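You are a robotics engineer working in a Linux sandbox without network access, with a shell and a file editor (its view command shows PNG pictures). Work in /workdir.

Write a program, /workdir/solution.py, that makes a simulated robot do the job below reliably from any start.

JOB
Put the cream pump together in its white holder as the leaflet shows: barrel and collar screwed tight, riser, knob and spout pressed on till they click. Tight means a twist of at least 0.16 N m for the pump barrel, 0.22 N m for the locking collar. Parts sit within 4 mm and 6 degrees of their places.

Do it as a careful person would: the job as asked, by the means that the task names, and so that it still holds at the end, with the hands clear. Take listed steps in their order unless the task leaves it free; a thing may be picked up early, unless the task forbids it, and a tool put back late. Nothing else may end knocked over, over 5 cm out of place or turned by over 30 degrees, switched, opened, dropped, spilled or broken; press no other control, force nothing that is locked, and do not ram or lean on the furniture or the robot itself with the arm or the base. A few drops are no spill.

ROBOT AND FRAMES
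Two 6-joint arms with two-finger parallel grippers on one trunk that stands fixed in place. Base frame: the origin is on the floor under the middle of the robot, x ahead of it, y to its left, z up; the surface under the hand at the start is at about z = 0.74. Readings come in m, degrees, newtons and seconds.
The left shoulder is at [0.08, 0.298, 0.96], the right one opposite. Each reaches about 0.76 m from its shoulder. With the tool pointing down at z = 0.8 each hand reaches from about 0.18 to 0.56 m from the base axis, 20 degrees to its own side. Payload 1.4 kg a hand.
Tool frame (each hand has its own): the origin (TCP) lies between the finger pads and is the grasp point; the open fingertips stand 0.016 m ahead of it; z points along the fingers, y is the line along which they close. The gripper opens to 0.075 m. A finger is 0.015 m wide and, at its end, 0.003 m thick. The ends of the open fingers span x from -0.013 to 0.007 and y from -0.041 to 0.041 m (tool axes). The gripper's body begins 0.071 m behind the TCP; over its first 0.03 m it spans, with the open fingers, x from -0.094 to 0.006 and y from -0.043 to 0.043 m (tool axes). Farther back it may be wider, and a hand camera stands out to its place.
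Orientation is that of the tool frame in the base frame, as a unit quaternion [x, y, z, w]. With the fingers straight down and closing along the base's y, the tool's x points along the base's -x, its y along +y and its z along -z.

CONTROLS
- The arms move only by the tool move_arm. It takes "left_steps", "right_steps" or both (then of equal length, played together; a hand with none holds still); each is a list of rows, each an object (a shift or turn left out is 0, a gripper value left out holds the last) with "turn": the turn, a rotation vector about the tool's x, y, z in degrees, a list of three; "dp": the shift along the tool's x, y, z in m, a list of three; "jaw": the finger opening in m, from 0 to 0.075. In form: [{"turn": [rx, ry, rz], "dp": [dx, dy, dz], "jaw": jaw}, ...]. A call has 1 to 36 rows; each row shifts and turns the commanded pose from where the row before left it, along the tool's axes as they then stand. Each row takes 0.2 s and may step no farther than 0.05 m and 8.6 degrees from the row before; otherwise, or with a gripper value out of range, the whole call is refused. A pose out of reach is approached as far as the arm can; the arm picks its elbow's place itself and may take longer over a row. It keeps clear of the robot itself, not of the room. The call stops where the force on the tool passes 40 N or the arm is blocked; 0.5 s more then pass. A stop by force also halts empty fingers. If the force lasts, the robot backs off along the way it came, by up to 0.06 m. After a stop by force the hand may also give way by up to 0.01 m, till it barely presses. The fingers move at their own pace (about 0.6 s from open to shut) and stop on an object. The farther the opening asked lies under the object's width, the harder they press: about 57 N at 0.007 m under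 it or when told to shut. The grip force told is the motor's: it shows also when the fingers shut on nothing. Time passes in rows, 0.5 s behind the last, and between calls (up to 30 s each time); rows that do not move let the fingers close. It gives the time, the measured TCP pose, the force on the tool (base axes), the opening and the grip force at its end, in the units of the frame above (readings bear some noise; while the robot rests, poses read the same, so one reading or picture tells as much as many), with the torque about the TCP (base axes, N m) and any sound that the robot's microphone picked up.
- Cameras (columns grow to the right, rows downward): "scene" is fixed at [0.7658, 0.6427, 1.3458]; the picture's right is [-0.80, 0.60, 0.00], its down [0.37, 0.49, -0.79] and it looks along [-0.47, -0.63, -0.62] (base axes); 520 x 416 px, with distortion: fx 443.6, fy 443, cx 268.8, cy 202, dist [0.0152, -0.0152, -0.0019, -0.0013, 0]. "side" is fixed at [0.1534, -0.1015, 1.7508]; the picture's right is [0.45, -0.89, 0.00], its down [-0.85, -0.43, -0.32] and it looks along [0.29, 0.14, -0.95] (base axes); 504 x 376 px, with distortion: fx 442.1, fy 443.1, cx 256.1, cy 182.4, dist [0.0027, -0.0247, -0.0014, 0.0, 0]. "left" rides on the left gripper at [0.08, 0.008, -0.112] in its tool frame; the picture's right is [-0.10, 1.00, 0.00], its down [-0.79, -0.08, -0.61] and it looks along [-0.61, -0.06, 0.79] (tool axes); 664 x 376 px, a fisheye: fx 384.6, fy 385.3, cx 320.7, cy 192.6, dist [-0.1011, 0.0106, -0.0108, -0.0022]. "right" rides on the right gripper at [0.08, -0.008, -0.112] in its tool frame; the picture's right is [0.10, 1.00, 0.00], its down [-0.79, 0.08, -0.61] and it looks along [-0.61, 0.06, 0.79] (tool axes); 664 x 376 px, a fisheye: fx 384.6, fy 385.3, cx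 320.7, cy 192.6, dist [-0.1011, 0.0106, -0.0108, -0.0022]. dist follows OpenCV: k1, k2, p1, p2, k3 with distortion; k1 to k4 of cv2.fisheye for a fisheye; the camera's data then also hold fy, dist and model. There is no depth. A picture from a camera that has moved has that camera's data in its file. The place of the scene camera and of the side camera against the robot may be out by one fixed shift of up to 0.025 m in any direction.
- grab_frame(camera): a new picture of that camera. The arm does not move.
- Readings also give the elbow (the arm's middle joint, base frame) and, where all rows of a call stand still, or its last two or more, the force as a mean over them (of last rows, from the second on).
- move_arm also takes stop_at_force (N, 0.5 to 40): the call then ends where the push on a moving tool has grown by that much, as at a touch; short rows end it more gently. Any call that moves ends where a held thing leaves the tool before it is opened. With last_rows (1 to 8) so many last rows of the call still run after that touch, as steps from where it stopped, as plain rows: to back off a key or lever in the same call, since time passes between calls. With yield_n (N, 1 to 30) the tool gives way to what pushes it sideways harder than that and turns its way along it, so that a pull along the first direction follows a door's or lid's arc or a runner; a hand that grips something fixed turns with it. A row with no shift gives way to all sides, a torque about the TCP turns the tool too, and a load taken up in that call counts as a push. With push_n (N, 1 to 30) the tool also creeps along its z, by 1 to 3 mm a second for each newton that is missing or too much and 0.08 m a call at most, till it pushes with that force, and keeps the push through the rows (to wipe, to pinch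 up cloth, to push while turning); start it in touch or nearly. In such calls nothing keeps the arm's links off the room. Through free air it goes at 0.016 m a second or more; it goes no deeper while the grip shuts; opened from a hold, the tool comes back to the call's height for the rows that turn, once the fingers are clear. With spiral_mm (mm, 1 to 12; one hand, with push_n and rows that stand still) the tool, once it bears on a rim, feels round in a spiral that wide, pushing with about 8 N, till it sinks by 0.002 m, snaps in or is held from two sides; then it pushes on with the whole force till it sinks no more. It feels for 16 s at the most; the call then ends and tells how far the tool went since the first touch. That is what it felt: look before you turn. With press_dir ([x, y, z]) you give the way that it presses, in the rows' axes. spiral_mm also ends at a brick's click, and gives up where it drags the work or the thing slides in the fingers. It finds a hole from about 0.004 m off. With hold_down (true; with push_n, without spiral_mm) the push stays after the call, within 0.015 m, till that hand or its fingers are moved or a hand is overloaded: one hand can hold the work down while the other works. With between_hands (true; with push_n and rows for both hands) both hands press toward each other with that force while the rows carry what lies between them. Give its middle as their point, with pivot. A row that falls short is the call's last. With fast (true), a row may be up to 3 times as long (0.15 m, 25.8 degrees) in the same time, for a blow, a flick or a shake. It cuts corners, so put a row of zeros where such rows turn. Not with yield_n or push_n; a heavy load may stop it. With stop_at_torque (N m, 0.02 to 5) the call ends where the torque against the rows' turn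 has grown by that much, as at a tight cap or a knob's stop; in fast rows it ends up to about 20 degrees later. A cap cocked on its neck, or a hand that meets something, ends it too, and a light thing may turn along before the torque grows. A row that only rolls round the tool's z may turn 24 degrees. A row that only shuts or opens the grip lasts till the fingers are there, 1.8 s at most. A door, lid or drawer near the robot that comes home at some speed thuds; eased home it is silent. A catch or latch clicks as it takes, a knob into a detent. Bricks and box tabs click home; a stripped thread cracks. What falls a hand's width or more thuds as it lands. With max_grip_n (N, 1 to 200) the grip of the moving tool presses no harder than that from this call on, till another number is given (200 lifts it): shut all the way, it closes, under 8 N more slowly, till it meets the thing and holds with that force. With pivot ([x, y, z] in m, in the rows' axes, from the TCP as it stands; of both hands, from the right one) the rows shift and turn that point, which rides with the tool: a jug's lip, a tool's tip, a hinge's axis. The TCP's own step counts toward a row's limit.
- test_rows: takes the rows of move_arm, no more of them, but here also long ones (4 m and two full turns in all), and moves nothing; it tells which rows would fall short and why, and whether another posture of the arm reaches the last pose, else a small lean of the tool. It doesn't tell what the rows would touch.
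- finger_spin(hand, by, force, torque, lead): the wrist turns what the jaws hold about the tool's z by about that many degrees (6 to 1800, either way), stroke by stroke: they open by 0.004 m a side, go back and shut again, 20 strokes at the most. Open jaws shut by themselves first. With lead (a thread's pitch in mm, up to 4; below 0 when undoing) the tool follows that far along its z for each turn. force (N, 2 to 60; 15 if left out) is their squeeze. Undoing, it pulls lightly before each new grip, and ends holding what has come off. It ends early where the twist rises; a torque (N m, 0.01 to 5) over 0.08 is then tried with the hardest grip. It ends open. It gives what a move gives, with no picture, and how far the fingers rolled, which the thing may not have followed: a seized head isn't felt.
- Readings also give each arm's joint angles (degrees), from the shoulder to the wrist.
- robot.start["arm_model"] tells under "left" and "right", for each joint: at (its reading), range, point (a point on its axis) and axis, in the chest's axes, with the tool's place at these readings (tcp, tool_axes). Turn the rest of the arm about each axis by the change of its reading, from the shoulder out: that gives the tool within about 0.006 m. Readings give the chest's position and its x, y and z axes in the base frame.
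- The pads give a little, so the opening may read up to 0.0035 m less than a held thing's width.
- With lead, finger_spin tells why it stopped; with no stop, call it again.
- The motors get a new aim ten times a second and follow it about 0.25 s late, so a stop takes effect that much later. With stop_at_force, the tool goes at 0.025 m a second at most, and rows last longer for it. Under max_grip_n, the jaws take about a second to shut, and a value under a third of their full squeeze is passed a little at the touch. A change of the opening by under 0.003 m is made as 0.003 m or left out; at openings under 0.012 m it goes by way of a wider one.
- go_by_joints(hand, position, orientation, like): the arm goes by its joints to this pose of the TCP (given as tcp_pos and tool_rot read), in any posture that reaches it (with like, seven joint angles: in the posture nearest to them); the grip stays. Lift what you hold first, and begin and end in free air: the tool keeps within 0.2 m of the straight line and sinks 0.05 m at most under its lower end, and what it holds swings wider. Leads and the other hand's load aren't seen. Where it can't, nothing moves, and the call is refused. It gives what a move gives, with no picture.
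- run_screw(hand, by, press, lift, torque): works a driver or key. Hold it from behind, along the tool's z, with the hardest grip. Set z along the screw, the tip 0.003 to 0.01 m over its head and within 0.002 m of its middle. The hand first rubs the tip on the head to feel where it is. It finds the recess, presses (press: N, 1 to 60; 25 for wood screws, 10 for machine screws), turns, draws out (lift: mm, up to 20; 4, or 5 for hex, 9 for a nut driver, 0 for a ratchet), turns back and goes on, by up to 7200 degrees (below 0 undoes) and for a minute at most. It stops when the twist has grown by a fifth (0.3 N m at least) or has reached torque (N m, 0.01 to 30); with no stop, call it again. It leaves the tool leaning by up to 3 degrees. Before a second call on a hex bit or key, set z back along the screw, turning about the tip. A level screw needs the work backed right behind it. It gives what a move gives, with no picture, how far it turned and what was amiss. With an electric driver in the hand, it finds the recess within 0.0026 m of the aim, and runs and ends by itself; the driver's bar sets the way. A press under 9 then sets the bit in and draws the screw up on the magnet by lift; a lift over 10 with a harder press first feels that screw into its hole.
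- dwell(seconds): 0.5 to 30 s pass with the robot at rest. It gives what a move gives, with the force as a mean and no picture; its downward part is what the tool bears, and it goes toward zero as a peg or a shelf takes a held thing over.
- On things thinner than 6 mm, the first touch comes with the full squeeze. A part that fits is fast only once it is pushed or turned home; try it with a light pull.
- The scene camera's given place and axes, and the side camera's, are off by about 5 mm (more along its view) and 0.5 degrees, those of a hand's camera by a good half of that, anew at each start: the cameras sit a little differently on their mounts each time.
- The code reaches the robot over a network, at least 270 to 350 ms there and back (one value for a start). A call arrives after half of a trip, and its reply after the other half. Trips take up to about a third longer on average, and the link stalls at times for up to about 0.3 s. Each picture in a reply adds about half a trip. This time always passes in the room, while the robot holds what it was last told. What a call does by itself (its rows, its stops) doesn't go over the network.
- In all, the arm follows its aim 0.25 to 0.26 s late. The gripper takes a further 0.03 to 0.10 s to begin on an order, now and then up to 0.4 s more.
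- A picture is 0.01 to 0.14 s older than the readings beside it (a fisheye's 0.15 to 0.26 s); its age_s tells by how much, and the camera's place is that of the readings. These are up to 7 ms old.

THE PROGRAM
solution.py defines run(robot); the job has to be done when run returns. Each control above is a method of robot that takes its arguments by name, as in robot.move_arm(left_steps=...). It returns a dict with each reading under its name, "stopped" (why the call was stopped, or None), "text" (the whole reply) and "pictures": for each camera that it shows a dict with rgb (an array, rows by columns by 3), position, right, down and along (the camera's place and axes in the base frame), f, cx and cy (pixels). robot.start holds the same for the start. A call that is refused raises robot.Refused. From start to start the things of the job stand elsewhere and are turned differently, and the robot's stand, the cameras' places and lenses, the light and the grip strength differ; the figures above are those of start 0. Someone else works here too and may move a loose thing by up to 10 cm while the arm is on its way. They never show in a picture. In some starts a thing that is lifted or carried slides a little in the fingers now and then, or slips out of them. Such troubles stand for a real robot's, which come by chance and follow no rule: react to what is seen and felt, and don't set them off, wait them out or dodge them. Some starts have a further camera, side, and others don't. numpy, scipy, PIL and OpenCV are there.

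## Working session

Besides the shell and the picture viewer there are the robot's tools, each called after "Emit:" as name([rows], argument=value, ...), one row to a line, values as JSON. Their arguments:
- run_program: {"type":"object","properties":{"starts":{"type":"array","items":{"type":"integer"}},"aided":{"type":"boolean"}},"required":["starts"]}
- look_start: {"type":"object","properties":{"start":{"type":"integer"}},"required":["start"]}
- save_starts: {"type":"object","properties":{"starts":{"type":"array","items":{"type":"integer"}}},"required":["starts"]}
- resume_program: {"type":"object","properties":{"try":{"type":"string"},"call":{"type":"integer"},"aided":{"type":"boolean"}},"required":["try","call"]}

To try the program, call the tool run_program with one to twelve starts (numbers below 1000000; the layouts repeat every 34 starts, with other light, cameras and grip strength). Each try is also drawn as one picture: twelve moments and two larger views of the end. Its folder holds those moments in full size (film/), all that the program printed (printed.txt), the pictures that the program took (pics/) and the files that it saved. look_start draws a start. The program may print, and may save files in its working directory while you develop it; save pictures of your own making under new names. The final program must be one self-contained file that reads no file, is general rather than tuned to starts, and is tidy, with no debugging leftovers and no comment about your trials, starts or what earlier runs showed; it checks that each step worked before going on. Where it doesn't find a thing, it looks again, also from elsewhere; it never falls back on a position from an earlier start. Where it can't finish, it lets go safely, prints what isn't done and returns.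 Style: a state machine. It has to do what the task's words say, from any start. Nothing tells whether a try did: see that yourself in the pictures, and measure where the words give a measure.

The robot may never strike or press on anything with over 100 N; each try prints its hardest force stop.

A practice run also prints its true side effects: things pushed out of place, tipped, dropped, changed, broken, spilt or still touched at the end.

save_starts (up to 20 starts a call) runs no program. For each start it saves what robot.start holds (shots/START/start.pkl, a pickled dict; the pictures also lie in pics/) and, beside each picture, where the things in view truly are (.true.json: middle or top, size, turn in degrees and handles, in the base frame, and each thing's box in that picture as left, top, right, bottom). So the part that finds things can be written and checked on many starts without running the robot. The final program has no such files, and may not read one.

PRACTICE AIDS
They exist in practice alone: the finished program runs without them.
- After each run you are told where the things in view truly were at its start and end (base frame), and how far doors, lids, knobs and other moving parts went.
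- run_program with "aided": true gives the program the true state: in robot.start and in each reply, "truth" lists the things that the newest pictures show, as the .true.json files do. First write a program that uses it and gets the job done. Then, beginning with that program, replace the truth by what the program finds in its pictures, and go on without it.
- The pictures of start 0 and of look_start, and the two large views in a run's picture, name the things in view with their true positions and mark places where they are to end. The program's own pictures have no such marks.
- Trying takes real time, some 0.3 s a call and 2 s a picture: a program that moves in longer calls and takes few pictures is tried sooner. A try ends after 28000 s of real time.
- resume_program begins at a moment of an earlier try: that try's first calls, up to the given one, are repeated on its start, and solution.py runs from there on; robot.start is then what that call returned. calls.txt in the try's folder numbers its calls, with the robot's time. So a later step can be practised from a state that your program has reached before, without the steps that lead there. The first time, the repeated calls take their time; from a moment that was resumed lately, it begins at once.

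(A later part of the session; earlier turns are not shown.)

```bash
cd /workdir && cat src/00_head.py src/65_steps.py src/70_cell.py
```

```text
"""Assembles the cream pump in its holder.

The hand cameras find the parts by matching the edges of their known shapes. One Kalman filter
holds the poses of all things together with the errors of the arms and of the camera mounts. A
state machine takes the parts in the leaflet's order, and checks each one before it goes on.
"""
import itertools
from dataclasses import dataclass
from functools import lru_cache

import cv2
import numpy as np
from scipy.linalg import block_diag
from scipy.spatial import ConvexHull
from scipy.spatial.transform import Rotation

MM = 0.001
DEG = np.pi / 180
TABLE = 0.74
EX, EY, EZ = np.eye(3)


# ---------------------------------------------------------------------------------------------
# Poses are 4 x 4 matrices. A twist is a small turn (3) and a shift (3) in a pose's own axes.
# ---------------------------------------------------------------------------------------------

def pose(turn=None, shift=None):
    result = np.eye(4)
    if turn is not None:
        result[:3, :3] = turn
    if shift is not None:
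        result[:3, 3] = shift
    return result


def shifted(x=0.0, y=0.0, z=0.0):
    return pose(shift=(x, y, z))


def turned(axis, angle):
    return pose(cv2.Rodrigues(np.asarray(axis, float) * angle)[0])


def inverse(frame):
    return pose(frame[:3, :3].T, -frame[:3, :3].T @ frame[:3, 3])


def carry(frame, points):
    return np.asarray(points, float) @ frame[:3, :3].T + frame[:3, 3]


def carry_all(frames, points):
    return points @ frames[:, :3, :3].transpose(0, 2, 1) + frames[:, None, :3, 3]


def from_twist(twist):
    return pose(cv2.Rodrigues(np.array(twist[:3], float))[0], twist[3:])


def to_twist(frame):
    return np.r_[Rotation.from_matrix(frame[:3, :3]).as_rotvec(), frame[:3, 3]]


def adjoint(frame):
    """Takes a twist in the axes of `frame` to the axes that `frame` is given in."""
    result = np.zeros((6, 6))
    result[:3, :3] = result[3:, 3:] = frame[:3, :3]
    result[3:, :3] = np.cross(frame[:3, 3], frame[:3, :3].T).T
    return result


def length(vectors):
    return np.sqrt((np.asarray(vectors) ** 2).sum(-1))


def unit(vectors):
    return vectors / (length(vectors)[..., None] + 1e-12)


def angle_between(a, b):
    return np.arctan2(length(np.cross(a, b)), np.dot(a, b))


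def swing(a, b):
    """The shortest turn that takes direction a to direction b."""
    return turned(unit(np.cross(a, b)), angle_between(a, b))


def heading(vector):
    return np.arctan2(vector[1], vector[0])


def wrapped(angle):
    return (angle + np.pi) % (2 * np.pi) - np.pi


def blend(start, end, share):
    return start @ from_twist(to_twist(inverse(start) @ end) * share)


def about(point, turn):
    """A turn about a point of the base frame."""
    return shifted(*point) @ turn @ shifted(*-np.asarray(point))


@dataclass(frozen=True)
class Step:
    """One step of the leaflet. Heights are in millimetres above the part's seat."""
    part: str
    base: str           # the thing that it goes on or in
    seat: tuple         # in the axes of the base
    clear: float        # from this height up it is clear of the rest
    low: float          # the hand lowers it to this height
    means: str          # what takes it from there to its seat: "weight", "screw" or "press"
    play: tuple = (0.15, 0.2, 0.7)      # on its seat: degrees, millimetres sideways and in height
    gleam: tuple = ()   # of a part that ends deep within the pump: its shiny top's radius and height

    @property
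    def local(self):
        return shifted(*np.multiply(self.seat, MM))


STEPS = (
    Step("body", "holder", (0, 0, 1), 9, 0, "weight", (0.5, 0.6, 0.4)),
    Step("first ball", "body", (BARREL_X, 0, 14), 16.4, 17, "weight", gleam=(1, 12)),
    Step("second ball", "body", (RISER_X, 0, 8), 33.5, 34, "weight", gleam=(1, 12)),
    Step("barrel", "body", (BARREL_X, 0, 20.2), 10.2, 10, "screw"),
    Step("riser", "body", (RISER_X, 0, 26.4), 15.1, 2, "press"),
    Step("spring", "barrel", (0, 0, 10), 91, 62, "weight", gleam=(11, 54)),
    Step("plunger", "barrel", (0, 0, 64.8), 36.2, 0, "weight", (2, 1, 2)),
    Step("cover", "body", (0, 0, 95), 55, 0, "weight", (5.5, 1, 3)),
    Step("collar", "barrel", (0, 0, 87.6), 52.5, 9, "screw"),
    Step("knob", "plunger", (0, 0, 65.5), 9.5, 2, "press"),
    Step("spout", "riser", (0, 0, 108.6), 12.6, 2, "press"),
)




# ---------------------------------------------------------------------------------------------
# Skills: looking, picking up and putting down.
# ---------------------------------------------------------------------------------------------

# Postures of the left arm from which its camera sees its half of the table.
SURVEY = np.array([[-40, 5, 110, 80, -10, -45], [-20, 40, 65, 65, 20, -90], [-5, 5, 120, 45, 40, -100],
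                   [25, 35, 80, 60, 35, -95], [5, 35, 65, 80, -20, 95], [-30, 35, 80, 65, -40, 95],
                   [-10, -15, 135, 50, -40, 90], [-40, -25, 150, 25, -35, 95]]) * DEG
NARROW = 0.014      # an opening at which the fingers hide little


class Handler:
    def __init__(self, robot):
        self.world = World(robot.start)
        self.things = self.world.things
        self.arms = {name: Arm(robot, self.world, hand) for name, hand in self.world.hands.items()}
        for name, arm in self.arms.items():
            arm.partner = self.arms[self.world.other(arm.hand).name]
            self.world.match_fingers(arm.hand, Picture(robot.start["pictures"][name], arm.hand.gap))
        self.chance = np.random.default_rng(0)

    def calibrate(self):
        for arm in self.arms.values():
            arm.jaws(NARROW)
            self.world.match_fingers(arm.hand, arm.picture())

    def park(self):
        """Parks both arms, and one that was just stopped last."""
        for arm in sorted(self.arms.values(), key=lambda arm: arm.halted):
            arm.park()

    def survey(self, variety):
        """Looks over the whole table. `variety` moves the viewpoints off their usual places."""
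        views = []
        try:
            self.park()
            for arm in self.arms.values():
                side = arm.hand.side
                for posture in SURVEY * (side, 1, 1, 1, side, side):
                    posture = posture + variety * self.chance.uniform(-1, 1, 6) * (10, 0, 0, 4, 8, 15) * DEG
                    if arm.go(np.clip(posture, LOWEST + 10 * DEG, HIGHEST - 10 * DEG), NARROW):
                        views.append(View(self.world, arm.hand, arm.picture()).keep())
                arm.park()
            if views:
                take_stock(self.world, views)
        finally:
            self.world.belief.dismiss(len(views))

    def look(self, arm, *things):
        return self.world.learn(View(self.world, arm.hand, arm.picture()), *things)

    def sees(self, arm, thing):
        """Looks for a thing where it is believed to be, and then farther round."""
        view = View(self.world, arm.hand, arm.picture())
        if thing.shape is BALL and not thing.held():
            self.world.learn(view)
            merit, place = spot_ball(self.world, [view], thing, thing.pose(), 12)
            if merit > 0:
                thing.reset(view.camera, inverse(view.camera.pose()) @ place)
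                thing.attach(None)
                thing.doubt(0.1, (1.2, 1.2, 0.7))
            return merit > 0
        fit, = self.world.learn(view, thing)
        if fit.share < GOOD_FIT:
            fit, = self.world.match([(view, thing)], 12 * thing.wobble())
        return fit.share > GOOD_FIT

    def watch(self, arm, points, but, preference, skip=0):
        """Brings an arm's camera to where it sees these points."""
        postures = viewpoints(self.world, arm.hand, points, preference, but)
        return any(arm.go(posture, OPEN) for posture in (postures[skip:] + postures[:skip])[:6])

    def seek(self, arm, thing):
        """Looks for a thing from where the hand is, and failing that from elsewhere."""
        points = thing.landmarks()
        return (self.sees(arm, thing)
                or self.watch(arm, points, [thing], crosswise(arm.eye(), points, 0.7)) and self.sees(arm, thing))

    def grip(self, arm, thing, grasp):
        def come_above():
            arm.travel(arm.above(thing.pose() @ grasp.tool, grasp.opening, 12 * MM), grasp.opening)
            return arm.hand.posture()

        arm.partner.park()
        above = come_above()
        thing.doubt((1, 1, 2), (2, 2, 0.5))
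        if not self.seek(arm, thing):
            thing.lose()
            raise Setback(f"the {thing.name} is not where it was")
        if abs(arm.hand.posture() - above).max() > 10 * DEG:
            come_above()
        (self.close_in if self.world.ring_offset(thing) is None else self.delve)(arm, thing, grasp)
        if not -0.0045 < arm.jaws(SHUT) - grasp.width < 0.002:
            arm.jaws(grasp.opening)
            thing.lose()
            raise Setback(f"missed the {thing.name}")
        self.take_over(arm, thing, grasp)

    def close_in(self, arm, thing, grasp):
        """Brings the open fingers round a thing, by sight."""
        def tool(height=0.0):
            return shifted(z=height) @ thing.pose() @ grasp.tool

        if self.world.terrain().room(arm.hand, arm.posture_for(tool())[None], grasp.opening) < -2.5 * MM:
            raise Setback(f"no room to grip the {thing.name}")
        for height in (0.012, 0):
            arm.settle(tool(height), 1.5 * MM, tries=2)
            if self.look(arm, thing)[0].absent and thing.shape is not BALL:
                thing.lose()
                raise Setback(f"the {thing.name} has gone")
        arm.settle(tool(), 1 * MM, tries=3)

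    def delve(self, arm, ball, grasp):
        """The fingers fit into the ring only in its middle, and hardly wider open than the ball."""
        tool = shifted(*0.014 * EZ - self.world.ring_offset(ball)) @ ball.pose() @ grasp.tool
        arm.jaws(grasp.width + 1.4 * MM)
        arm.settle(tool)
        self.look(arm, ball)
        arm.settle(tool)
        for _ in range(10):
            if arm.push(-2 * MM * EZ, step=1.1 * MM) or arm.strain()[2] > 4.5 * MM:
                break

    @staticmethod
    def take_over(arm, thing, grasp):
        """The pads have drawn the part into their middle, and parallel to them."""
        local, origin = seen(arm.hand, thing), thing.pose()
        point = carry(local, grasp.point)
        across = unit(EY - local[:3, 2] * local[1, 2]) if grasp.round else local[:3, :3] @ grasp.tool[:3, 1]
        thing.reset(arm.hand, shifted(y=-point[1]) @ about(point, swing(across, EY)) @ local)
        thing.loosen(spread((1, 2, 1.5), (1, 0.3, 1)), arm.hand.pose() @ shifted(*point * (1, 0, 1)))
        arm.load, arm.grasp, arm.origin = thing, grasp, origin

    def pick(self, arm, thing, grasp):
        self.grip(arm, thing, grasp)
        arm.glide(shifted(z=0.028) @ arm.hand.pose(), step=0.01)
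        arm.trim()
        self.check_hold(arm)

    def check_hold(self, arm):
        """A held thing may slide between the pads."""
        arm.load.loosen(spread((0.3, 2, 0.3), (2, 0.1, 2)), arm.hand.pose())
        return self.sees(arm, arm.load)

    def bring(self, arm, place):
        """Carries the held thing to this pose in free air."""
        arm.travel(arm.posture_for(arm.tool_for(place)))
        self.check_hold(arm)

    def set_down(self, arm, place):
        thing = arm.load
        self.bring(arm, shifted(z=0.025) @ place)
        arm.settle(arm.tool_for(shifted(z=0.008) @ place), 1.5 * MM, tries=3)
        for _ in range(12):
            if (arm.push(-2 * MM * EZ, step=1.1 * MM) or arm.strain()[2] > 3.5 * MM
                    or thing.centre()[2] < carry(place, thing.shape.centre)[2] - 1.5 * MM):
                break
        arm.release(None)
        thing.doubt(2, 1.5)
        self.sees(arm, thing)
```

```bash
cd /workdir && cat src/72_join.py src/80_job.py
```

```text
# ---------------------------------------------------------------------------------------------
# Skills: fitting a part into the pump.
# ---------------------------------------------------------------------------------------------

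PITCH = 3 * MM
HOVER = 8 * MM  # over the highest point that a part could touch
TIGHT = 0.7     # N m as read, which includes up to 0.2 N m of the joints' friction
SPIRAL_ANGLES = np.sqrt(np.arange(48) * 4 * np.pi)
SPIRAL = np.c_[np.cos(SPIRAL_ANGLES), np.sin(SPIRAL_ANGLES), 0 * SPIRAL_ANGLES] * SPIRAL_ANGLES[:, None] * 0.19 * MM
NEARBY = np.mgrid[-16:17, -16:17, 0:1].reshape(3, -1).T * 0.25 * MM


def swung(tool, point, angle):
    return about(point, turned(EZ, angle)) @ tool


def gleam(picture, centre, radius):
    """How much brighter than its surroundings a ring about this point is, in grey levels."""
    grey = np.float32(patch_of(picture, centre, 24)[0]).mean(-1)
    bright = cv2.morphologyEx(grey, cv2.MORPH_TOPHAT, cv2.getStructuringElement(cv2.MORPH_ELLIPSE, (9, 9)))
    ring = 24 + (NEARBY[:, None] / MM + radius * round_about(1, 0.3))[..., :2]
    return np.median(sample(bright, ring), 1).max()


class Fitter(Handler):
    def __init__(self, robot):
        super().__init__(robot)
        self.built = []

    def suppose_seated(self, step, least=(0, 0, 0)):
        """Takes a part to be on its seat to within its play, or to within `least` if that is more."""
        thing, (turn, sideways, height) = self.things[step.part], np.maximum(step.play, least)
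        thing.reset(self.things[step.base], step.local)
        thing.doubt((turn, turn, min(turn, 1)), (sideways, sideways, height))

    def refresh(self):
        """Any work on the pump may shift its parts within their play."""
        for step in self.built:
            self.suppose_seated(step)

    def seat_of(self, step):
        """Where the part of a step belongs. A round part may stay turned as it is."""
        thing, seat = self.things[step.part], self.things[step.base].pose() @ step.local
        if thing.parent and thing.shape in SYMMETRIC:
            turn = seat[:3, :3].T @ thing.pose()[:3, :3]
            seat = seat @ turned(EZ, np.arctan2(turn[1, 0] - turn[0, 1], turn[0, 0] + turn[1, 1]))
        return seat

    def offset(self, step):
        """Where the part is, from its seat."""
        return carry(inverse(self.seat_of(step)), self.things[step.part].pose()[:3, 3])

    def height(self, step):
        return self.offset(step)[2]

    def offer(self, arm, step, attempt):
        """Holds the part just over its opening, while the other hand's camera looks on."""
        ring = round_about(0.02, 0.016) * 0.02
        points = carry(self.seat_of(step), np.vstack([ring + EZ * (step.clear + z) * MM for z in (-25, 25)]))
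        thing, base = arm.load, self.things[step.base]
        self.look(arm, base, thing)
        if thing.shape is not BALL and self.watch(arm.partner, points, [base, thing], crosswise(arm.eye(), points), 8 * attempt):
            thing.doubt(2 * MM / thing.shape.radius / DEG, 0.5)     # its tilt shows best from the side
            self.look(arm.partner, base, thing)
        self.align(arm, step, step.clear * MM + HOVER)

    def compare(self, arm, step):
        """Looks at the held part and its base. Tells by how much the belief was off."""
        before = self.offset(step)
        for eye in (arm,) if arm.partner.parked() else (arm, arm.partner):
            self.look(eye, self.things[step.base], arm.load)
        return length((self.offset(step) - before)[:2])

    def align(self, arm, step, height):
        """Brings the part to this height over its seat, by sight."""
        def settle():
            arm.settle(arm.tool_for(self.seat_of(step) @ shifted(z=height)), point=arm.load.local[:3, 3], tries=3)

        for _ in range(3):
            settle()
            if self.compare(arm, step) < 0.7 * MM:
                break
        settle()

    def withdraw(self, arm, step):
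        arm.ease()
        arm.push(EZ * ((step.clear + 15) * MM - self.height(step)), step=8 * MM)
        arm.trim()
        self.check_hold(arm)

    def lower(self, arm, step):
        """Lowers the part, and feels for the opening wherever it is caught on a rim."""
        searches, overshoot = 0, 0 if step.gleam else 3 * MM
        for _ in range(50):
            left = self.height(step) - step.low * MM
            depth = min(6 * MM, max(left, 0) + overshoot)
            if arm.push(EZ * (arm.strain()[2] - depth), step=3 * MM):
                break
            if self.height(step) < (step.low + 3) * MM:
                if depth < 6 * MM or arm.strain()[2] > 3 * MM:
                    return True
            elif arm.strain()[2] > 4 * MM:
                searches += 1
                if searches > 4 or not (self.feel if step.base == "holder" else self.peck)(arm, step):
                    break
        return False

    def feel(self, arm, step):
        """Slides the part over the rim in a spiral, pressing lightly, till it sinks."""
        rim = self.height(step)
        offset = (self.seat_of(step) - arm.load.pose())[:3, 3] * (1, 1, 0)
        middle = shifted(*(arm.strain() + offset - 3.2 * MM * EZ)) @ arm.command
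        for piece in np.array_split(SPIRAL, 8):
            if arm.play([shifted(*shift) @ middle for shift in piece]):
                return False
            if self.height(step) < rim - 1.8 * MM:
                arm.push(arm.strain() * (1, 1, 0))
                return True
        return False

    def peck(self, arm, step):
        """Takes a new look, and then sets the part down on the likeliest spot of the rim that is
        left, till it sinks. Sliding would rock the pump."""
        touch = arm.hand.reading[2, 3]
        arm.push(EZ * (arm.strain()[2] + 5 * MM))
        self.align(arm, step, self.height(step))
        rim = self.height(step) + touch - arm.hand.reading[2, 3]
        odds, bias = np.exp(-0.5 * (length(NEARBY) / (1.5 * MM)) ** 2), 0
        for _ in range(24):
            aim = NEARBY[odds.argmax()]
            place = self.seat_of(step) @ shifted(*(aim - bias + rim * EZ))
            over = arm.hand.reading_at(arm.posture_for(arm.tool_for(place)))
            lifted = shifted(z=over[2, 3] + 5 * MM - arm.command[2, 3]) @ arm.command
            if arm.play([lifted] + [shifted(z=rise * MM) @ over for rise in (5, 2, -1, -3, -5)]):
                return False
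            if self.height(step) < rim - 1.5 * MM:
                return True
            landed = self.offset(step) * (1, 1, 0)
            odds *= 1 - 0.8 * np.exp(-0.5 * (length(NEARBY - landed) / (0.8 * MM)) ** 2)
            bias += 0.3 * (landed - aim)
        return False

    def free_arc(self, arm, tool, axis):
        """How far the open hand can turn about an upright through this point, clockwise and back."""
        angles = np.arange(-150, 151, 5) * DEG
        postures = arm.hand.kinematics.solve(np.array([swung(tool, axis, angle) for angle in angles]))
        free = arm.hand.leeway(postures) > 3 * DEG
        terrain = self.world.terrain([arm.load], arm.partner.hand)
        free[free] = terrain.room(arm.hand, postures[free], arm.grasp.opening - 2 * MM) > -1 * MM
        return [sign * 5 * DEG * np.argmin(np.r_[free[30 + sign::sign], False]) for sign in (-1, 1)]

    def screw(self, arm, step):
        """Turns the part clockwise about its axis, stroke by stroke, till it is tight."""
        arm.partner.park()
        thing, hand, seat = arm.load, arm.hand, self.seat_of(step)
        self.refresh()
        tool, axis, top = arm.tool_for(seat), seat[:3, 3], min(self.height(step), step.low * MM)
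        end, start = self.free_arc(arm, shifted(z=top / 2) @ tool, axis)
        if start - end < 40 * DEG:
            raise Setback(f"no room to turn the {step.part}")
        angle, turned_by, torque, careful = 0, 0, 0, 0

        def path(first, last, press=0):
            height = max(top - turned_by / (2 * np.pi) * PITCH, 0) - press
            angles = np.linspace(first, last, 2 + int(abs(last - first) / (7 * DEG)))[1:]
            return [shifted(z=height) @ swung(tool, axis, angle) for angle in angles]

        while torque < TIGHT:
            careful = 4 if torque > 0.23 else careful - 1
            piece = (1.5 if torque > 0.5 else 2.5 if careful > 0 else 16) * DEG
            if angle - piece < end:
                arm.glide(*path(angle, angle))
                arm.jaws(arm.grasp.opening - 2 * MM)
                thing.attach(self.things[step.base])
                arm.glide(*path(angle, start))
                arm.trim()
                arm.settle(*path(start, start), 1 * MM, tries=2)
                arm.jaws(SHUT)
                thing.reset(hand, inverse(hand.pose()) @ thing.pose())
                angle = start
            if arm.glide(*path(angle, angle - piece, 5 * MM)) or turned_by > 4.5 * 2 * np.pi:
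                raise Setback(f"the {step.part} does not get tight")
            angle, turned_by, torque = angle - piece, turned_by + piece, arm.torque_about(axis)

    def press(self, arm, step):
        """Pushes the part down harder and harder till it clicks. The wrist gives way under the
        load and would tip the pump over, so the command is moved against that."""
        hand = arm.hand
        for _ in range(30):
            if arm.clicked or arm.force()[2] > 34 or self.height(step) < -12 * MM:
                break
            place = arm.load.pose()
            upright = self.seat_of(step) @ shifted(z=self.height(step))
            back = blend(place, upright, 0.7) @ inverse(place) @ hand.pose()
            rates = hand.kinematics.rates(hand.posture())
            give = rates[3:].T @ (hand.pose()[2, :3] * -1.5) / STIFFNESS
            give += np.linalg.solve(rates, to_twist(inverse(hand.pose()) @ back))
            if arm.play([hand.nominal.forward(hand.nominal.solve(arm.command, 0) + give)]):
                break
        if not arm.clicked:
            raise Setback(f"the {step.part} does not click")

    def misfit(self, step):
        """How far the part is off its seat: sideways, in height, and in angle."""
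        twist = to_twist(inverse(self.seat_of(step)) @ self.things[step.part].pose())
        return length(twist[3:5]), abs(twist[5]), length(twist[:3])

    def seated(self, step):
        (sideways, height, angle), (turn, _, rise) = self.misfit(step), step.play
        return sideways < 3.5 * MM and height < 3 * max(rise, 1) * MM and angle < max(3 * turn, 5) * DEG

    def measure(self, arm, step):
        """Looks from one side after another where the part that was let go has come to rest, till
        it is seen on its seat. Tells whether it is seen at all."""
        thing, base = self.things[step.part], self.things[step.base]
        self.refresh()
        self.suppose_seated(step)
        if step.gleam:
            arm.partner.park()
            return self.peers_in(arm, step)
        points, found = thing.landmarks(), None
        for attempt in range(arm.partner.parked(), 4):
            self.suppose_seated(step, (1.5, 1, 3.5))
            if attempt:
                arm.partner.park()
                self.watch(arm, points, [thing], crosswise(arm.eye(), points), 3 * attempt - 3)
            _, fit = self.look(arm if attempt else arm.partner, base, thing)
            if fit.share > GOOD_FIT and thing.height_doubt() < 1.5 * MM:
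                found = thing.local
                if self.seated(step):
                    return True
        if found is not None:
            thing.local = found
        return found is not None

    def peers_in(self, arm, step):
        """Looks straight down into the opening for the gleam of the part."""
        thing, (radius, height) = self.things[step.part], step.gleam
        top = EZ * height * MM
        for attempt in range(3):
            points = carry(thing.pose(), top + radius * MM * round_about(1, 1))
            self.watch(arm, points, [thing], lambda views: 30 * (1 + views[:, 2]), 3 * attempt)
            view = View(self.world, arm.hand, arm.picture())
            self.world.learn(view, self.things[step.base])
            if gleam(view.picture, carry(seen(view.camera, thing), top), radius) > 20:
                return True
        return False




# ---------------------------------------------------------------------------------------------
# The state machine. Each state is a method that returns the next one.
# ---------------------------------------------------------------------------------------------

class Job:
    PATIENCE = 8        # setbacks in one step
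    LEGS = 12           # times that a part is set down on the way, in one step

    def __init__(self, robot):
        self.fitter, self.troubles = Fitter(robot), (Setback, robot.Refused, ValueError, cv2.error)
        self.world, self.things = self.fitter.world, self.fitter.things
        self.steps = list(STEPS)
        self.surveys = self.setbacks = self.legs = 0
        self.arm, self.thing, self.carry = self.fitter.arms["left"], None, None
        self.engaged = self.fastened = False

    @property
    def step(self):
        return self.steps[0]

    def run(self):
        state = self.start
        while state:
            try:
                state = state()
            except self.troubles as trouble:
                print(f"Setback: {trouble}.")
                self.setbacks += 1
                state = self.recover if self.setbacks <= self.PATIENCE else self.finish

    def start(self):
        self.fitter.calibrate()
        return self.survey

    def survey(self):
        """Finds all things, and looks once more from elsewhere if one is missing."""
        for _ in range(2):
            self.fitter.survey(variety=min(self.surveys, 1))
            self.surveys += 1
            if all(thing.known for thing in self.things.values()):
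                break
        return self.plan

    def plan(self):
        """Chooses what to pick up next and where to bring it."""
        holder, part = self.things["holder"], self.things[self.step.part]
        for thing in (holder, self.things["left board"]):
            if not thing.known:
                raise Setback(f"the {thing.name} is not to be seen")
        if not part.known:      # it is not on the table, so it may be in the pump
            self.thing, self.fastened, part.known = part, self.step.means == "weight", True
            part.missed_at.clear()
            return self.check
        self.fitter.refresh()
        self.thing, self.carry = choose_carry(self.world, self.step, self.fitter.seat_of(self.step))
        self.arm = self.fitter.arms[self.carry.hand.name]
        self.legs += not self.carry.to_seat
        return self.fetch if self.legs <= self.LEGS else self.finish

    def fetch(self):
        self.fitter.pick(self.arm, self.thing, self.carry.grasp)
        return self.insert if self.carry.to_seat else self.shift

    def shift(self):
        """Sets a part down elsewhere, to get it out of the way or to take it anew."""
        self.fitter.set_down(self.arm, self.carry.goal)
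        return self.plan

    def insert(self):
        self.fitter.bring(self.arm, self.carry.goal @ shifted(z=(self.step.clear + 18) * MM))
        for attempt in range(3):
            self.fitter.offer(self.arm, self.step, attempt)
            self.arm.clicked = False
            if self.fitter.lower(self.arm, self.step) or self.arm.clicked:
                return self.fasten
            self.fitter.withdraw(self.arm, self.step)
        raise Setback(f"the {self.step.part} does not go in")

    def fasten(self):
        self.engaged = True
        if self.step.means == "screw":
            self.fitter.screw(self.arm, self.step)
        elif self.step.means == "press":
            self.fitter.press(self.arm, self.step)
        self.fastened = True
        return self.check

    def check(self):
        """Lets go, and looks whether the part sits where it belongs."""
        step, thing, fastened = self.step, self.thing, self.fastened
        if self.arm.load:
            self.arm.release(self.things[step.base])
        in_sight = self.fitter.measure(self.arm, step)
        self.engaged = self.fastened = False
        felt = fastened and step.means != "weight"
        if fastened and self.fitter.seated(step) if in_sight else felt:
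            return self.advance
        sideways, height, angle = self.fitter.misfit(step)
        if not in_sight:
            thing.lose()
        elif felt or step.means != "weight" and sideways < 3.5 * MM and angle < 8 * DEG:
            return self.regrip
        thing.attach(None)
        raise Setback(f"the {step.part} is not on its seat")

    def regrip(self):
        """Takes a part that is in but not fast where it stands."""
        self.legs += 1
        hand, grasp = Planner(self.world, self.thing).in_place(self.step)
        self.arm, self.engaged = self.fitter.arms[hand.name], True
        self.fitter.grip(self.arm, self.thing, grasp)
        self.arm.clicked = False
        return self.fasten if self.legs <= self.LEGS else self.finish

    def advance(self):
        print(f"The {self.step.part} is in place.")
        self.fitter.built.append(self.steps.pop(0))
        self.setbacks = self.legs = 0
        return self.plan if self.steps else self.finish

    def recover(self):
        if self.engaged and self.thing.known:
            return self.check
        self.engaged = self.fastened = False
        self.free_hands()
        return self.survey

    def free_hands(self):
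        for arm in self.fitter.arms.values():
            if arm.load and self.engaged:
                arm.release(self.things[self.step.base])
            elif arm.load:
                self.fitter.set_down(arm, arm.origin)
            arm.back_off()

    def finish(self):
        """Leaves the hands empty and clear, and tells how far the job has got."""
        for _ in range(3):
            try:
                self.free_hands()
                self.fitter.park()
                break
            except self.troubles as trouble:
                print(f"Setback: {trouble}.")
        print("Not done: " + ", ".join(step.part for step in self.steps) if self.steps else "The pump is together.")


def run(robot):
    Job(robot).run()
```

```bash
cd /workdir
ls runs/041_start131 runs/041_start131/film; cat runs/041_start131/notes.txt | cut -c1-200 | head -150
```

```text
runs/041_start131:
calls.txt
fault.txt
film
film.png
log.pkl
notes.txt
pics
printed.txt
solution.py

runs/041_start131/film:
00_0s.png
01_38s.png
02_66s.png
03_100s.png
04_163s.png
05_208s.png
06_261s.png
07_352s.png
08_441s.png
09_565s.png
10_708s.png
11_878s.png
0 == start body t=0 cpu=1 mem=115
4 == survey body t=4 cpu=1 mem=130
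44      holder [540.   4. 750.] t0 y-90
44      left board [466. 258. 744.] t0 y-109
44      right board [ 479. -280.  744.] t0 y-94
44      leaflet [791. -35. 872.] t0 y-99
44      body [440. 413. 767.] t5 y-119
44      first ball [530. 249. 755.] t0 y0
44      second ball [629. 193. 747.] t0 y0
44      barrel [369. 132. 763.] t97 y86
44      riser [ 528. -283.  811.] t1 y-94
44      spring [419. 219. 775.] t2 y-0
44      plunger [384. 273. 784.] t1 y-0
44      cover [ 534. -190.  756.] t1 y19
44      collar [ 365. -362.  754.] t11 y0
44      knob [624. -69. 752.] t0 y-0
44      spout [ 523. -359.  779.] t1 y-95
44 == plan body t=111 cpu=46 mem=340
44   plan body [440. 413. 767.] t5 y-119 | left cost 3.0 at [35.  0. 33.] tilt 44>40 seat
44 == fetch body t=111 cpu=47 mem=340
46     look l body 0.64/84 body [439. 415. 767.] t6 y-119
48     look l body 0.57/125 body [439. 416. 767.] t6 y-119
51     look l body 0.59/138 body [439. 416. 767.] t6 y-119
53   < grip strain [ 0.7 -0.4  0. ] F [ 1. -0.  0.] gap 31.5 off [-0.2  0.1 -0.  -0.5 -0.8  0.6]
55     look l body 0.59/132 [  72.4 -123.4  -27.1   34.9   30.8   21.2]
55 == insert body t=156 cpu=48 mem=340
57     look l body 0.59/115 [  72.1 -123.2  -27.2   35.1   30.8   21.2]
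58     look l holder 0.64/47 body 0.59/115 [-0.8 -0.3 -0.4  3.4 -2.6 34.4]
59   < watch right True
60     look r holder 0.68/125 body 0.66/33 [-1.4 -0.5 -0.5  2.1 -4.4 34.5]
63     look l holder 0.54/82 body 0.60/109 [ 0.2 -0.   0.2  1.4  0.5 16.5]
64     look r holder 0.66/114 body 0.63/27 [ 0.2 -0.1  0.2  1.1  0.  16.8]
68     look l holder 0.54/83 body 0.60/109 [-0.2  0.2 -0.1  0.  -0.5 17.3]
69     look r holder 0.66/116 body 0.65/27 [-0.2  0.2 -0.1 -0.1 -0.7 17.4]
72   < align None [-0.4  0.3 -0.1 -1.5 -2.2 14.6] strain [-0.8  0.5 -1. ] F [ 4. -3. -4.] gap 31.5
72   < offer None [-0.4  0.3 -0.1 -1.5 -2.2 14.6] strain [-0.8  0.5 -1. ] F [ 4. -3. -4.] gap 31.5
78   < lower True [ 0.1  0.2 -0.2 -0.3 -0.2  0.5] strain [ 0.9 -0.5  3.5] F [-5.  3. -0.] gap 31.5
78 == fasten body t=192 cpu=51 mem=340
78 == check body t=192 cpu=51 mem=340
82     look r holder 0.67/118 body 0.68/42 [ 0.  -0.1 -0.2 -0.1 -0.2  1.1]
82   < measure True [ 0.  -0.1 -0.2 -0.1 -0.2  0.1] strain [ 0.7 -0.2  0.1] F [-0.  0. -3.] gap 42.4
82 == advance body t=196 cpu=51 mem=340
82 PRINT The body is in place.
82 == plan first ball t=196 cpu=51 mem=340
82   plan first ball [530. 249. 755.] t0 y0 | left cost 1.6 at [0. 0. 7.] tilt 20>20 ('to', array([442., 316., 748.]), np.float64(1.0))
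82 == fetch first ball t=196 cpu=52 mem=340
85     look l 
89     look l first ball 0.80/13 first ball [529. 248. 755.] t0 y0
99   < grip strain [-0.5 -1.3  5.3] F [ 0.  1. 14.] gap 11.3 off [-0.   0.1 -0.   6.7  0.  -3.9]
100   > move_arm stopped in row 3 (left hand): the held thing left the tool; the commanded pose is now the measured one stopped in row 3 (left hand): the held thing left the tool; the commanded pose i
100 PRINT Setback: the first ball slipped out of the fingers.
100 == recover first ball t=228 cpu=53 mem=340
100 == survey first ball t=228 cpu=53 mem=340
139      holder [540.   4. 750.] t0 y-90
139      left board [465. 258. 744.] t0 y-109
139      right board [ 479. -280.  744.] t0 y-94
139      leaflet [791. -35. 872.] t0 y-99
139      body [539.   4. 770.] t0 y-90
139      first ball [529. 246. 755.] t0 y0
139      second ball [630. 193. 747.] t0 y0
139      barrel [370. 132. 764.] t97 y85
139      riser [ 528. -283.  811.] t1 y-94
139      spring [419. 218. 776.] t0 y-0
139      plunger [384. 273. 784.] t0 y-0
139      cover [ 534. -190.  757.] t1 y19
139      collar [ 365. -362.  755.] t14 y0
139      knob [623. -69. 753.] t0 y160
139      spout [ 523. -359.  779.] t1 y-94
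139 == plan first ball t=334 cpu=67 mem=342
139   plan first ball [529. 246. 755.] t0 y0 | left cost 1.7 at [0. 0. 7.] tilt 20>20 ('to', array([442., 316., 748.]), np.float64(1.0))
139 == fetch first ball t=334 cpu=69 mem=351
141     look l 
148     look l first ball 0.77/12 first ball [529. 245. 755.] t0 y-0
162   < grip strain [-1.4  0.6  4.7] F [-7.  0.  8.] gap 11.5 off [-0.2 -0.3 -0.1  7.6 -4.4 -3.7]
164     look l first ball 0.29/8 [ -41.5 -155.5    7.2   -4.6   -0.    26.5]
164     NOT SEEN
164 == shift first ball t=381 cpu=69 mem=351
166     look l first ball 0.50/8 [ -41.4 -155.1    7.2   -3.5   -0.1   26.9]
167   > move_arm stopped in row 1 (left hand): the held thing left the tool; the commanded pose is now the measured one stopped in row 1 (left hand): the held thing left the tool; the commanded pose i
167 PRINT Setback: the first ball slipped out of the fingers.
167 == recover first ball t=387 cpu=70 mem=351
167 == survey first ball t=387 cpu=70 mem=351
206      holder [540.   4. 750.] t0 y-90
206      left board [465. 257. 744.] t0 y-109
206      right board [ 479. -280.  744.] t0 y-94
206      leaflet [791. -35. 872.] t0 y-99
206      body [539.   4. 769.] t0 y-90
206      first ball UNKNOWN
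206      second ball [628. 191. 747.] t0 y0
206      barrel [369. 132. 765.] t97 y86
206      riser [ 528. -283.  811.] t1 y-94
206      spring [419. 218. 776.] t1 y-0
206      plunger [384. 274. 784.] t1 y-0
206      cover [ 534. -190.  756.] t1 y20
206      collar [ 365. -362.  755.] t20 y-0
206      knob [622. -69. 753.] t0 y170
206      spout [ 523. -359.  778.] t1 y-95
243      holder [540.   4. 750.] t0 y-90
243      left board [465. 257. 744.] t0 y-109
243      right board [ 479. -280.  744.] t0 y-94
243      leaflet [791. -35. 872.] t0 y-99
243      body [539.   4. 770.] t0 y-90
243      first ball UNKNOWN
243      second ball [627. 191. 747.] t0 y0
243      barrel [369. 132. 763.] t98 y86
243      riser [ 528. -283.  811.] t1 y-94
243      spring [420. 218. 776.] t1 y-0
243      plunger [384. 273. 785.] t1 y-0
243      cover [ 534. -190.  756.] t1 y20
243      collar [ 365. -362.  756.] t21 y0
243      knob [622. -69. 752.] t0 y170
243      spout [ 523. -359.  779.] t1 y-95
243 == plan first ball t=601 cpu=97 mem=351
243   plan first ball [440. 314. 780.] t1 y60 | left cost 1.7 at [0. 0. 7.] tilt 19>20 ('to', array([442., 316., 748.]), np.float64(1.0))
243 == check first ball t=601 cpu=97 mem=351
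244   < watch left True
245     look l body 0.75/78 body [540.   3. 770.] t0 y-90
246   < watch left True
247     look l body 0.70/80 body [540.   3. 770.] t0 y-90
248   < watch left True
249     look l body 0.69/76 body [540.   4. 770.] t0 y-90
249   < measure False [0. 0. 0. 0. 0. 0.] strain [-0.5  0.4  0.5] F [-0.  1.  2.] gap 74.8
249 PRINT Setback: the first ball is not on its seat.
249 == recover first ball t=625 cpu=99 mem=377
249 == survey first ball t=625 cpu=99 mem=377
287      holder [540.   4. 750.] t0 y-90
287      left board [465. 257. 744.] t0 y-109
287      right board [ 479. -280.  744.] t0 y-94
287      leaflet [791. -35. 872.] t0 y-99
287      body [540.   4. 770.] t0 y-90
287      first ball UNKNOWN
287      second ball [629. 193. 747.] t0 y0
287      barrel [369. 132. 763.] t98 y86
287      riser [ 528. -283.  811.] t1 y-94
287      spring [419. 218. 776.] t1 y-0
287      plunger [384. 273. 785.] t0 y-0
287      cover [ 533. -190.  756.] t1 y19
287      collar [ 365. -362.  756.] t20 y0
287      knob [622. -69. 752.] t0 y170
287      spout [ 523. -359.  779.] t1 y-94
325      holder [539.   4. 750.] t0 y-90
325      left board [465. 257. 744.] t0 y-109
325      right board [ 479. -280.  744.] t0 y-94
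325      leaflet [791. -35. 872.] t0 y-99
325      body [540.   4. 770.] t0 y-90
325      first ball UNKNOWN
325      second ball [629. 192. 747.] t0 y0
325      barrel [369. 131. 763.] t97 y86
325      riser [ 528. -284.  811.] t1 y-94
325      spring [419. 219. 776.] t1 y-0
```

```bash
cd /workdir && cat src/55_grasp.py src/68_plan.py
```

```text
# ---------------------------------------------------------------------------------------------
# Choosing grasps and viewpoints.
# ---------------------------------------------------------------------------------------------

@dataclass(frozen=True)
class Grip:
    """A place to hold a part by (millimetres): round about its z, or flat across its y, which `yaw`
    turns about z."""
    point: tuple
    width: float
    cost: float = 0
    round: bool = True
    yaw: float = 0


GRIPS = {
    BODY: (Grip((RISER_X, 0, 33), 31.8, 0.3), Grip((8, 0, 16), 36, round=False)),
    BALL: (Grip((0, 0, 7), 14),),
    BARREL: (Grip((0, 0, 70), 41.2), Grip((0, 0, 50), 41.2, 0.1), Grip((0, 0, 25), 41.2, 1.5)),
    RISER: (Grip((0, 0, 94), 22), Grip((0, 0, 65), 22, 0.1), Grip((0, 0, 35), 22, 1.5)),
    SPRING: (Grip((0, 0, 45), 24), Grip((0, 0, 32), 24, 0.3), Grip((0, 0, 14), 24, 1.5)),
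    PLUNGER: (Grip((0, 0, 53), 13.9), Grip((0, 0, 40), 13.9, 0.3), Grip((0, 0, 7), 25.6, 1.5)),
    COVER: (Grip((3, 0, 8), 56.2, round=False), Grip((-25, 0, 8), 56.2, 0.5, False),
            Grip((30, 0, 8), 56.2, 0.5, False), Grip((-52, 0, 11), 15, 4, False, 90)),
    COLLAR: (Grip((0, 0, 12), 49.5),),
    KNOB: (Grip((0, 0, 18), 35.3),),
    SPOUT: (Grip((0, 0, 17), 24.4),),
}
SYMMETRIC = BALL, BARREL, RISER, SPRING, PLUNGER, COLLAR, KNOB
FINGERTIP = 16 * MM
TURNS = 24          # so many grasps in a row differ only by a turn about a round part's z


@dataclass
class Grasp:
    tool: np.ndarray        # in the part's axes
    point: np.ndarray
    width: float
    cost: float
    round: bool

    @property
    def opening(self):
        return min(self.width + 0.012, OPEN)


@lru_cache
def grasps_of(shape):
    grasps, down = [], turned(EY, np.pi)
    depths = {11: 0, 7.5: 0.2, 4.5: 0.6} if shape is not BALL else {4.5: 0, 2.5: 0.5}
    for grip, depth, pitch in itertools.product(GRIPS[shape], depths, range(-170, 181, 10)):
        point = np.array(grip.point) * MM
        lean = down @ turned(EY, pitch * DEG) @ shifted(z=depth * MM - FINGERTIP)
        grasps += [Grasp(shifted(*point) @ turned(EZ, (grip.yaw + azimuth) * DEG) @ lean, point, grip.width * MM,
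                         grip.cost + depths[depth], grip.round)
                   for azimuth in range(0, 360, 360 // TURNS if grip.round else 180)]
    return grasps


def rate_grasps(hand, grasps, place, terrain, lift):
    """The cost of each grasp on a part at this pose, where the hand comes and goes from above."""
    tools = place @ np.array([grasp.tool for grasp in grasps])
    postures = hand.kinematics.solve(tools)
    leeway = np.minimum(hand.leeway(postures), hand.leeway(hand.kinematics.solve(shifted(z=lift) @ tools)))
    tilt, slope = np.arccos(np.clip(-tools[:, 2, 2], -1, 1)), abs(tools[:, 2, 1])
    fine = (leeway > 3 * DEG) & (tilt < 85 * DEG) & (slope < 0.55)
    room, openings = np.full(len(grasps), -1.0), np.array([grasp.opening for grasp in grasps])
    for opening in np.unique(openings[fine]):
        group = fine & (openings == opening)
        room[group] = terrain.room(hand, postures[group], opening)
    shaky = 3 * np.exp((30 - postures[:, 2] / DEG) / 10)       # a stretched arm is hard to steer
    cost = ((tilt / (55 * DEG)) ** 2 + 8 * slope ** 2 + 2 * np.exp(-leeway / (10 * DEG)) + shaky
            + 1.5 * np.exp(-np.maximum(room, -3 * MM) / (2 * MM)) + [grasp.cost / 2 for grasp in grasps])
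    return np.where(room > -1.5 * MM, cost, np.inf)


@lru_cache
def camera_rosette():
    """Directions to look along, each with the ways that the camera may be turned on it."""
    sights = np.array([turned(EZ, azimuth * DEG) @ turned(EY, elevation * DEG) @ pose(np.c_[-EY, -EZ, EX])
                       for azimuth in range(0, 360, 15) for elevation in (12, 22, 35, 50, 65, 85)])
    turns = np.array([turned(EZ, spin * DEG) @ turned(EY, aside * DEG) @ turned(EX, -above * DEG)
                      for spin in range(-180, 180, 30) for aside, above in ((0, 3), (0, 14), (-25, 12), (25, 12))])
    return (sights[:, None] @ turns).reshape(-1, 4, 4), sights[:, :3, 2].repeat(len(turns), 0)


def hidden_by(pieces, eye, points):
    rays = points.reshape(-1, 3) - eye
    depths = [shape.thickness(carry(inverse(place), eye), rays @ place[:3, :3], 0, 1) for shape, place in pieces]
    return (sum(depths, np.zeros(len(rays))) > 0).reshape(points.shape[:-1])


def crosswise(eye, points, slope=0.45):
    """A preference for looking down at these points across another eye's line of sight."""
    theirs = unit((points.mean(0) - eye) * (1, 1, 0))
    return lambda views: 1.5 * ((views @ theirs) / length(views[:, :2])) ** 2 + 4 * (views[:, 2] + slope) ** 2


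def viewpoints(world, hand, points, preference, but=(), gap=OPEN):
    """Postures from which a hand's camera sees these points, the best first. `preference` gives
    the cost of looking along each of several directions."""
    centre, reaches = points.mean(0), (0.16, 0.19, 0.23, 0.3)
    cameras, views = (np.concatenate([array] * len(reaches)) for array in camera_rosette())
    distances = np.repeat(reaches, len(views) // len(reaches))
    cameras[:, :3, 3] = centre - views * distances[:, None]
    postures = hand.kinematics.solve(cameras @ inverse(hand.camera.local))
    leeway = hand.leeway(postures)
    cameras, views, distances, postures, leeway = (array[leeway > 4 * DEG] for array in
                                                   (cameras, views, distances, postures, leeway))
    local = (points - cameras[:, None, :3, 3]) @ cameras[:, :3, :3]
    own = [(shape, inverse(hand.camera.pose()) @ place) for shape, place in hand.pieces(gap=gap)[1:4]]
    hidden = ~hand.lens.shows(hand.lens.project(local), 20) | hidden_by(own, np.zeros(3), local)
    cost = (preference(views) + distances / 0.1 + np.exp(-leeway / (8 * DEG))
            + 0.15 * abs(postures - hand.posture()).max(1)
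            + 6 * np.exp(-hand.spacing(postures, world.other(hand)) / 0.02))
    order, chosen = np.argsort(cost + 4 * hidden.mean(1)), {}
    other, terrain = world.other(hand).pieces(), world.terrain()
    other_arm, screens = Terrain(other), other + world.pieces(but)
    for group in np.array_split(order, 1 + len(order) // 1000):
        if len(chosen) < 60:
            group = group[other_arm.room(hand, postures[group], gap) > 18 * MM]
            for index in group[terrain.room(hand, postures[group], gap) > 8 * MM]:
                eye = cameras[index, :3, 3]
                if tuple(eye) not in chosen and len(chosen) < 60:
                    unseen = hidden[index] | hidden_by(screens, eye, points)
                    chosen[tuple(eye)] = cost[index] + 4 * unseen.mean(), index
    return [postures[index] for _, index in sorted(chosen.values())]




# ---------------------------------------------------------------------------------------------
# Planning how to bring a part somewhere, if need be by setting it down on the way.
# ---------------------------------------------------------------------------------------------

@dataclass
class Carry:
    """One leg of a part's way: the hand, its grasp, and the part's pose at the end."""
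    cost: float
    hand: Hand
    grasp: Grasp
    goal: np.ndarray
    to_seat: bool


class Planner:
    """A graph whose nodes are poses of one part. Two are linked where one grasp serves in both."""
    LEG = 1.5           # the cost of picking a part up once more

    def __init__(self, world, thing, without=()):
        thing.straighten()
        self.world, self.thing, self.shape = world, thing, thing.shape
        self.hands, self.grasps = list(world.hands.values()), grasps_of(thing.shape)
        self.terrain = world.terrain([thing, *without])
        offset = world.ring_offset(thing)
        self.start = self.rate(thing.pose()) if offset is None else self.rate_in_ring(offset)

    def rate(self, place, lift=0.03):
        """The costs by hand, by grasp, and by the turn about its z that makes no odds to a round part."""
        terrain = Terrain([(self.shape, place)], self.terrain)
        costs = np.array([rate_grasps(hand, self.grasps, place, terrain, lift) for hand in self.hands])
        return costs.reshape(2, -1, TURNS if self.shape in SYMMETRIC else 1)

    def rate_in_ring(self, offset):
        """The fingers get down to a ball in the ring only corner first, closing along the wall."""
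        place = self.thing.pose()
        tools = place @ np.array([grasp.tool for grasp in self.grasps])
        snags = (tools[:, :3, 1] @ offset / (2 * MM)) ** 2 + 40 * (tools[:, 2, 0] + np.sin(20 * DEG)) ** 2
        return self.rate(shifted(z=0.012) @ place) + snags.reshape(-1, TURNS)

    def rate_seat(self, step, seat):
        lowest = step.low if step.means == "weight" else 0
        costs = self.rate(seat @ shifted(z=lowest * MM), (step.clear - lowest + 18) * MM)
        if step.means == "screw":
            stroke = (np.isfinite(costs).sum(-1, keepdims=True) - 1) * 360 / TURNS
            costs = costs + np.where(stroke >= 60, 200 / np.maximum(stroke, 1), np.inf)
        return costs

    def free_spots(self, reach, shunned):
        """Level spots with room for the part, on the table or a board, away from these points."""
        tops, (x, y, _) = self.terrain.floors(BENCH)[..., 1], self.world.things["holder"].centre()
        usable = (BENCH[..., 0] > x - TABLE_EDGE + 0.03) & (BENCH[..., 0] < 0.6) & (abs(BENCH[..., 1] - y) < 0.42)
        room = np.max([cv2.distanceTransform(np.uint8(usable & (abs(tops - level) < 2 * MM)), cv2.DIST_L2, 5) * 4 * MM
                       for level in (TABLE, TABLE + 8 * MM)], 0)
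        for point in shunned:
            room[length(BENCH - point[:2]) < 0.13] = 0
        scores = np.where(room > reach + 8 * MM, np.minimum(room, reach + 0.05) - 0.2 * abs(BENCH[..., 0] - 0.34), -1)
        spots = []
        while len(spots) < 10 and scores.max() > -1:
            spot = np.unravel_index(scores.argmax(), scores.shape)
            spots.append(np.r_[BENCH[spot], tops[spot]])
            scores[length(BENCH - BENCH[spot]) < 0.09] = -1
        return spots

    def stops(self, attitude, shunned=()):
        """Poses in this attitude at which the part can be left, each with its costs."""
        place = resting(self.shape, attitude)
        reach = length(carry(place, self.shape.skin)[:, :2]).max()
        yaws = [0] if self.shape in SYMMETRIC and abs(place[2, 2]) > 0.99 else range(0, 360, 45)
        places = [shifted(*spot) @ turned(EZ, yaw * DEG) @ place for spot in self.free_spots(reach, shunned) for yaw in yaws]
        return [(place, self.rate(place)) for place in places]

    def cheapest(self, goals, stops, to_seat):
        """The first leg of the cheapest way to one of the goals."""
        nodes = goals + stops
        costs = np.array([rated.min(-1) for _, rated in nodes])
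        costs += np.reshape([length(place[:2, 3] - self.thing.pose()[:2, 3]) for place, _ in nodes], (-1, 1, 1))
        remaining = np.r_[np.zeros(len(goals)), np.full(len(stops), np.inf)]
        for _ in range(3):
            onward = (costs + remaining[:, None, None]).min(0)
            remaining = np.minimum(remaining, (costs + onward).min((1, 2)) + self.LEG)
        totals = self.start.min(-1) + costs + remaining[:, None, None]
        node, hand, kind = np.unravel_index(totals.argmin(), totals.shape)
        first, last = (self.grasps[kind * rated.shape[-1] + rated[hand, kind].argmin()]
                       for rated in (self.start, nodes[node][1]))
        goal = nodes[node][0] @ last.tool @ inverse(first.tool)
        return Carry(totals.min(), self.hands[hand], first, goal, to_seat and node < len(goals))

    def to_seat(self, step, seat):
        goals, stops = [(seat, self.rate_seat(step, seat))], []
        best = self.cheapest(goals, stops, True)
        if np.isfinite(self.start).any() and np.isfinite(goals[0][1]).any():
            for attitude, place in enumerate(ATTITUDES[self.shape]):
                if best.cost > (5 if attitude == 0 else 11) and place is not INVERTED:
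                    stops += self.stops(attitude)
                    best = self.cheapest(goals, stops, True)
        return best

    def aside(self, shunned):
        """The way to any spot away from these points."""
        goals = []
        for attitude in range(len(ATTITUDES[self.shape])) if np.isfinite(self.start).any() else ():
            goals += self.stops(attitude, shunned)
            if goals and (best := self.cheapest(goals, [], False)).cost < 12:
                return best
        return None

    def in_place(self, step):
        """The hand and the grasp for fastening the part where it stands."""
        costs = self.rate_seat(step, self.thing.pose()).reshape(2, -1)
        if not np.isfinite(costs).any():
            raise Setback(f"no way to grip the {step.part} in the pump")
        hand, grasp = np.unravel_index(costs.argmin(), costs.shape)
        return self.hands[hand], self.grasps[grasp]


def on_holder(world, thing):
    points = carry(seen(world.things["holder"], thing), thing.shape.skin)
    return (abs(points[:, :2]) < (0.064, 0.035)).all(1).any()


def boxed_in(world, thing):
    """Whether the pump will stand in the way of picking this part up when its turn comes."""
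    places = {"holder": world.things["holder"].pose()}
    if length(thing.centre() - places["holder"][:3, 3]) > 0.2:
        return False
    for step in itertools.takewhile(lambda step: step.part != thing.name, STEPS):
        places[step.part] = places[step.base] @ step.local
    planner = Planner(world, thing, world.loose())
    planner.terrain = Terrain([(SHAPES[name], place) for name, place in places.items()], planner.terrain)
    return planner.rate(thing.pose()).min() > max(planner.start.min() + 1.5, 4)


def choose_carry(world, step, seat):
    """The thing to pick up next for this step, and its way: the part, or what is in its way."""
    part = world.things[step.part]
    others = [thing for thing in world.loose() if thing.known and thing is not part]
    shunned = [world.things["holder"].centre(), part.centre()]
    for thing in others:
        if on_holder(world, thing) or boxed_in(world, thing):
            if way := Planner(world, thing).aside(shunned):
                return thing, way
    if world.ring_offset(part) is not None:     # the hold on it will be too shallow for work
        if way := Planner(world, part).aside(shunned[:1]):
            return part, way
    direct = Planner(world, part).to_seat(step, seat)
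    if direct.cost > 16:
        for thing in sorted(others, key=lambda thing: length(shunned - thing.centre()).min())[:4]:
            if Planner(world, part, [thing]).to_seat(step, seat).cost < direct.cost - 4:
                if way := Planner(world, thing).aside(shunned):
                    return thing, way
    if direct.cost == np.inf or any(on_holder(world, thing) for thing in others):
        raise Setback(f"no way to bring the {step.part}")
    return part, direct
```

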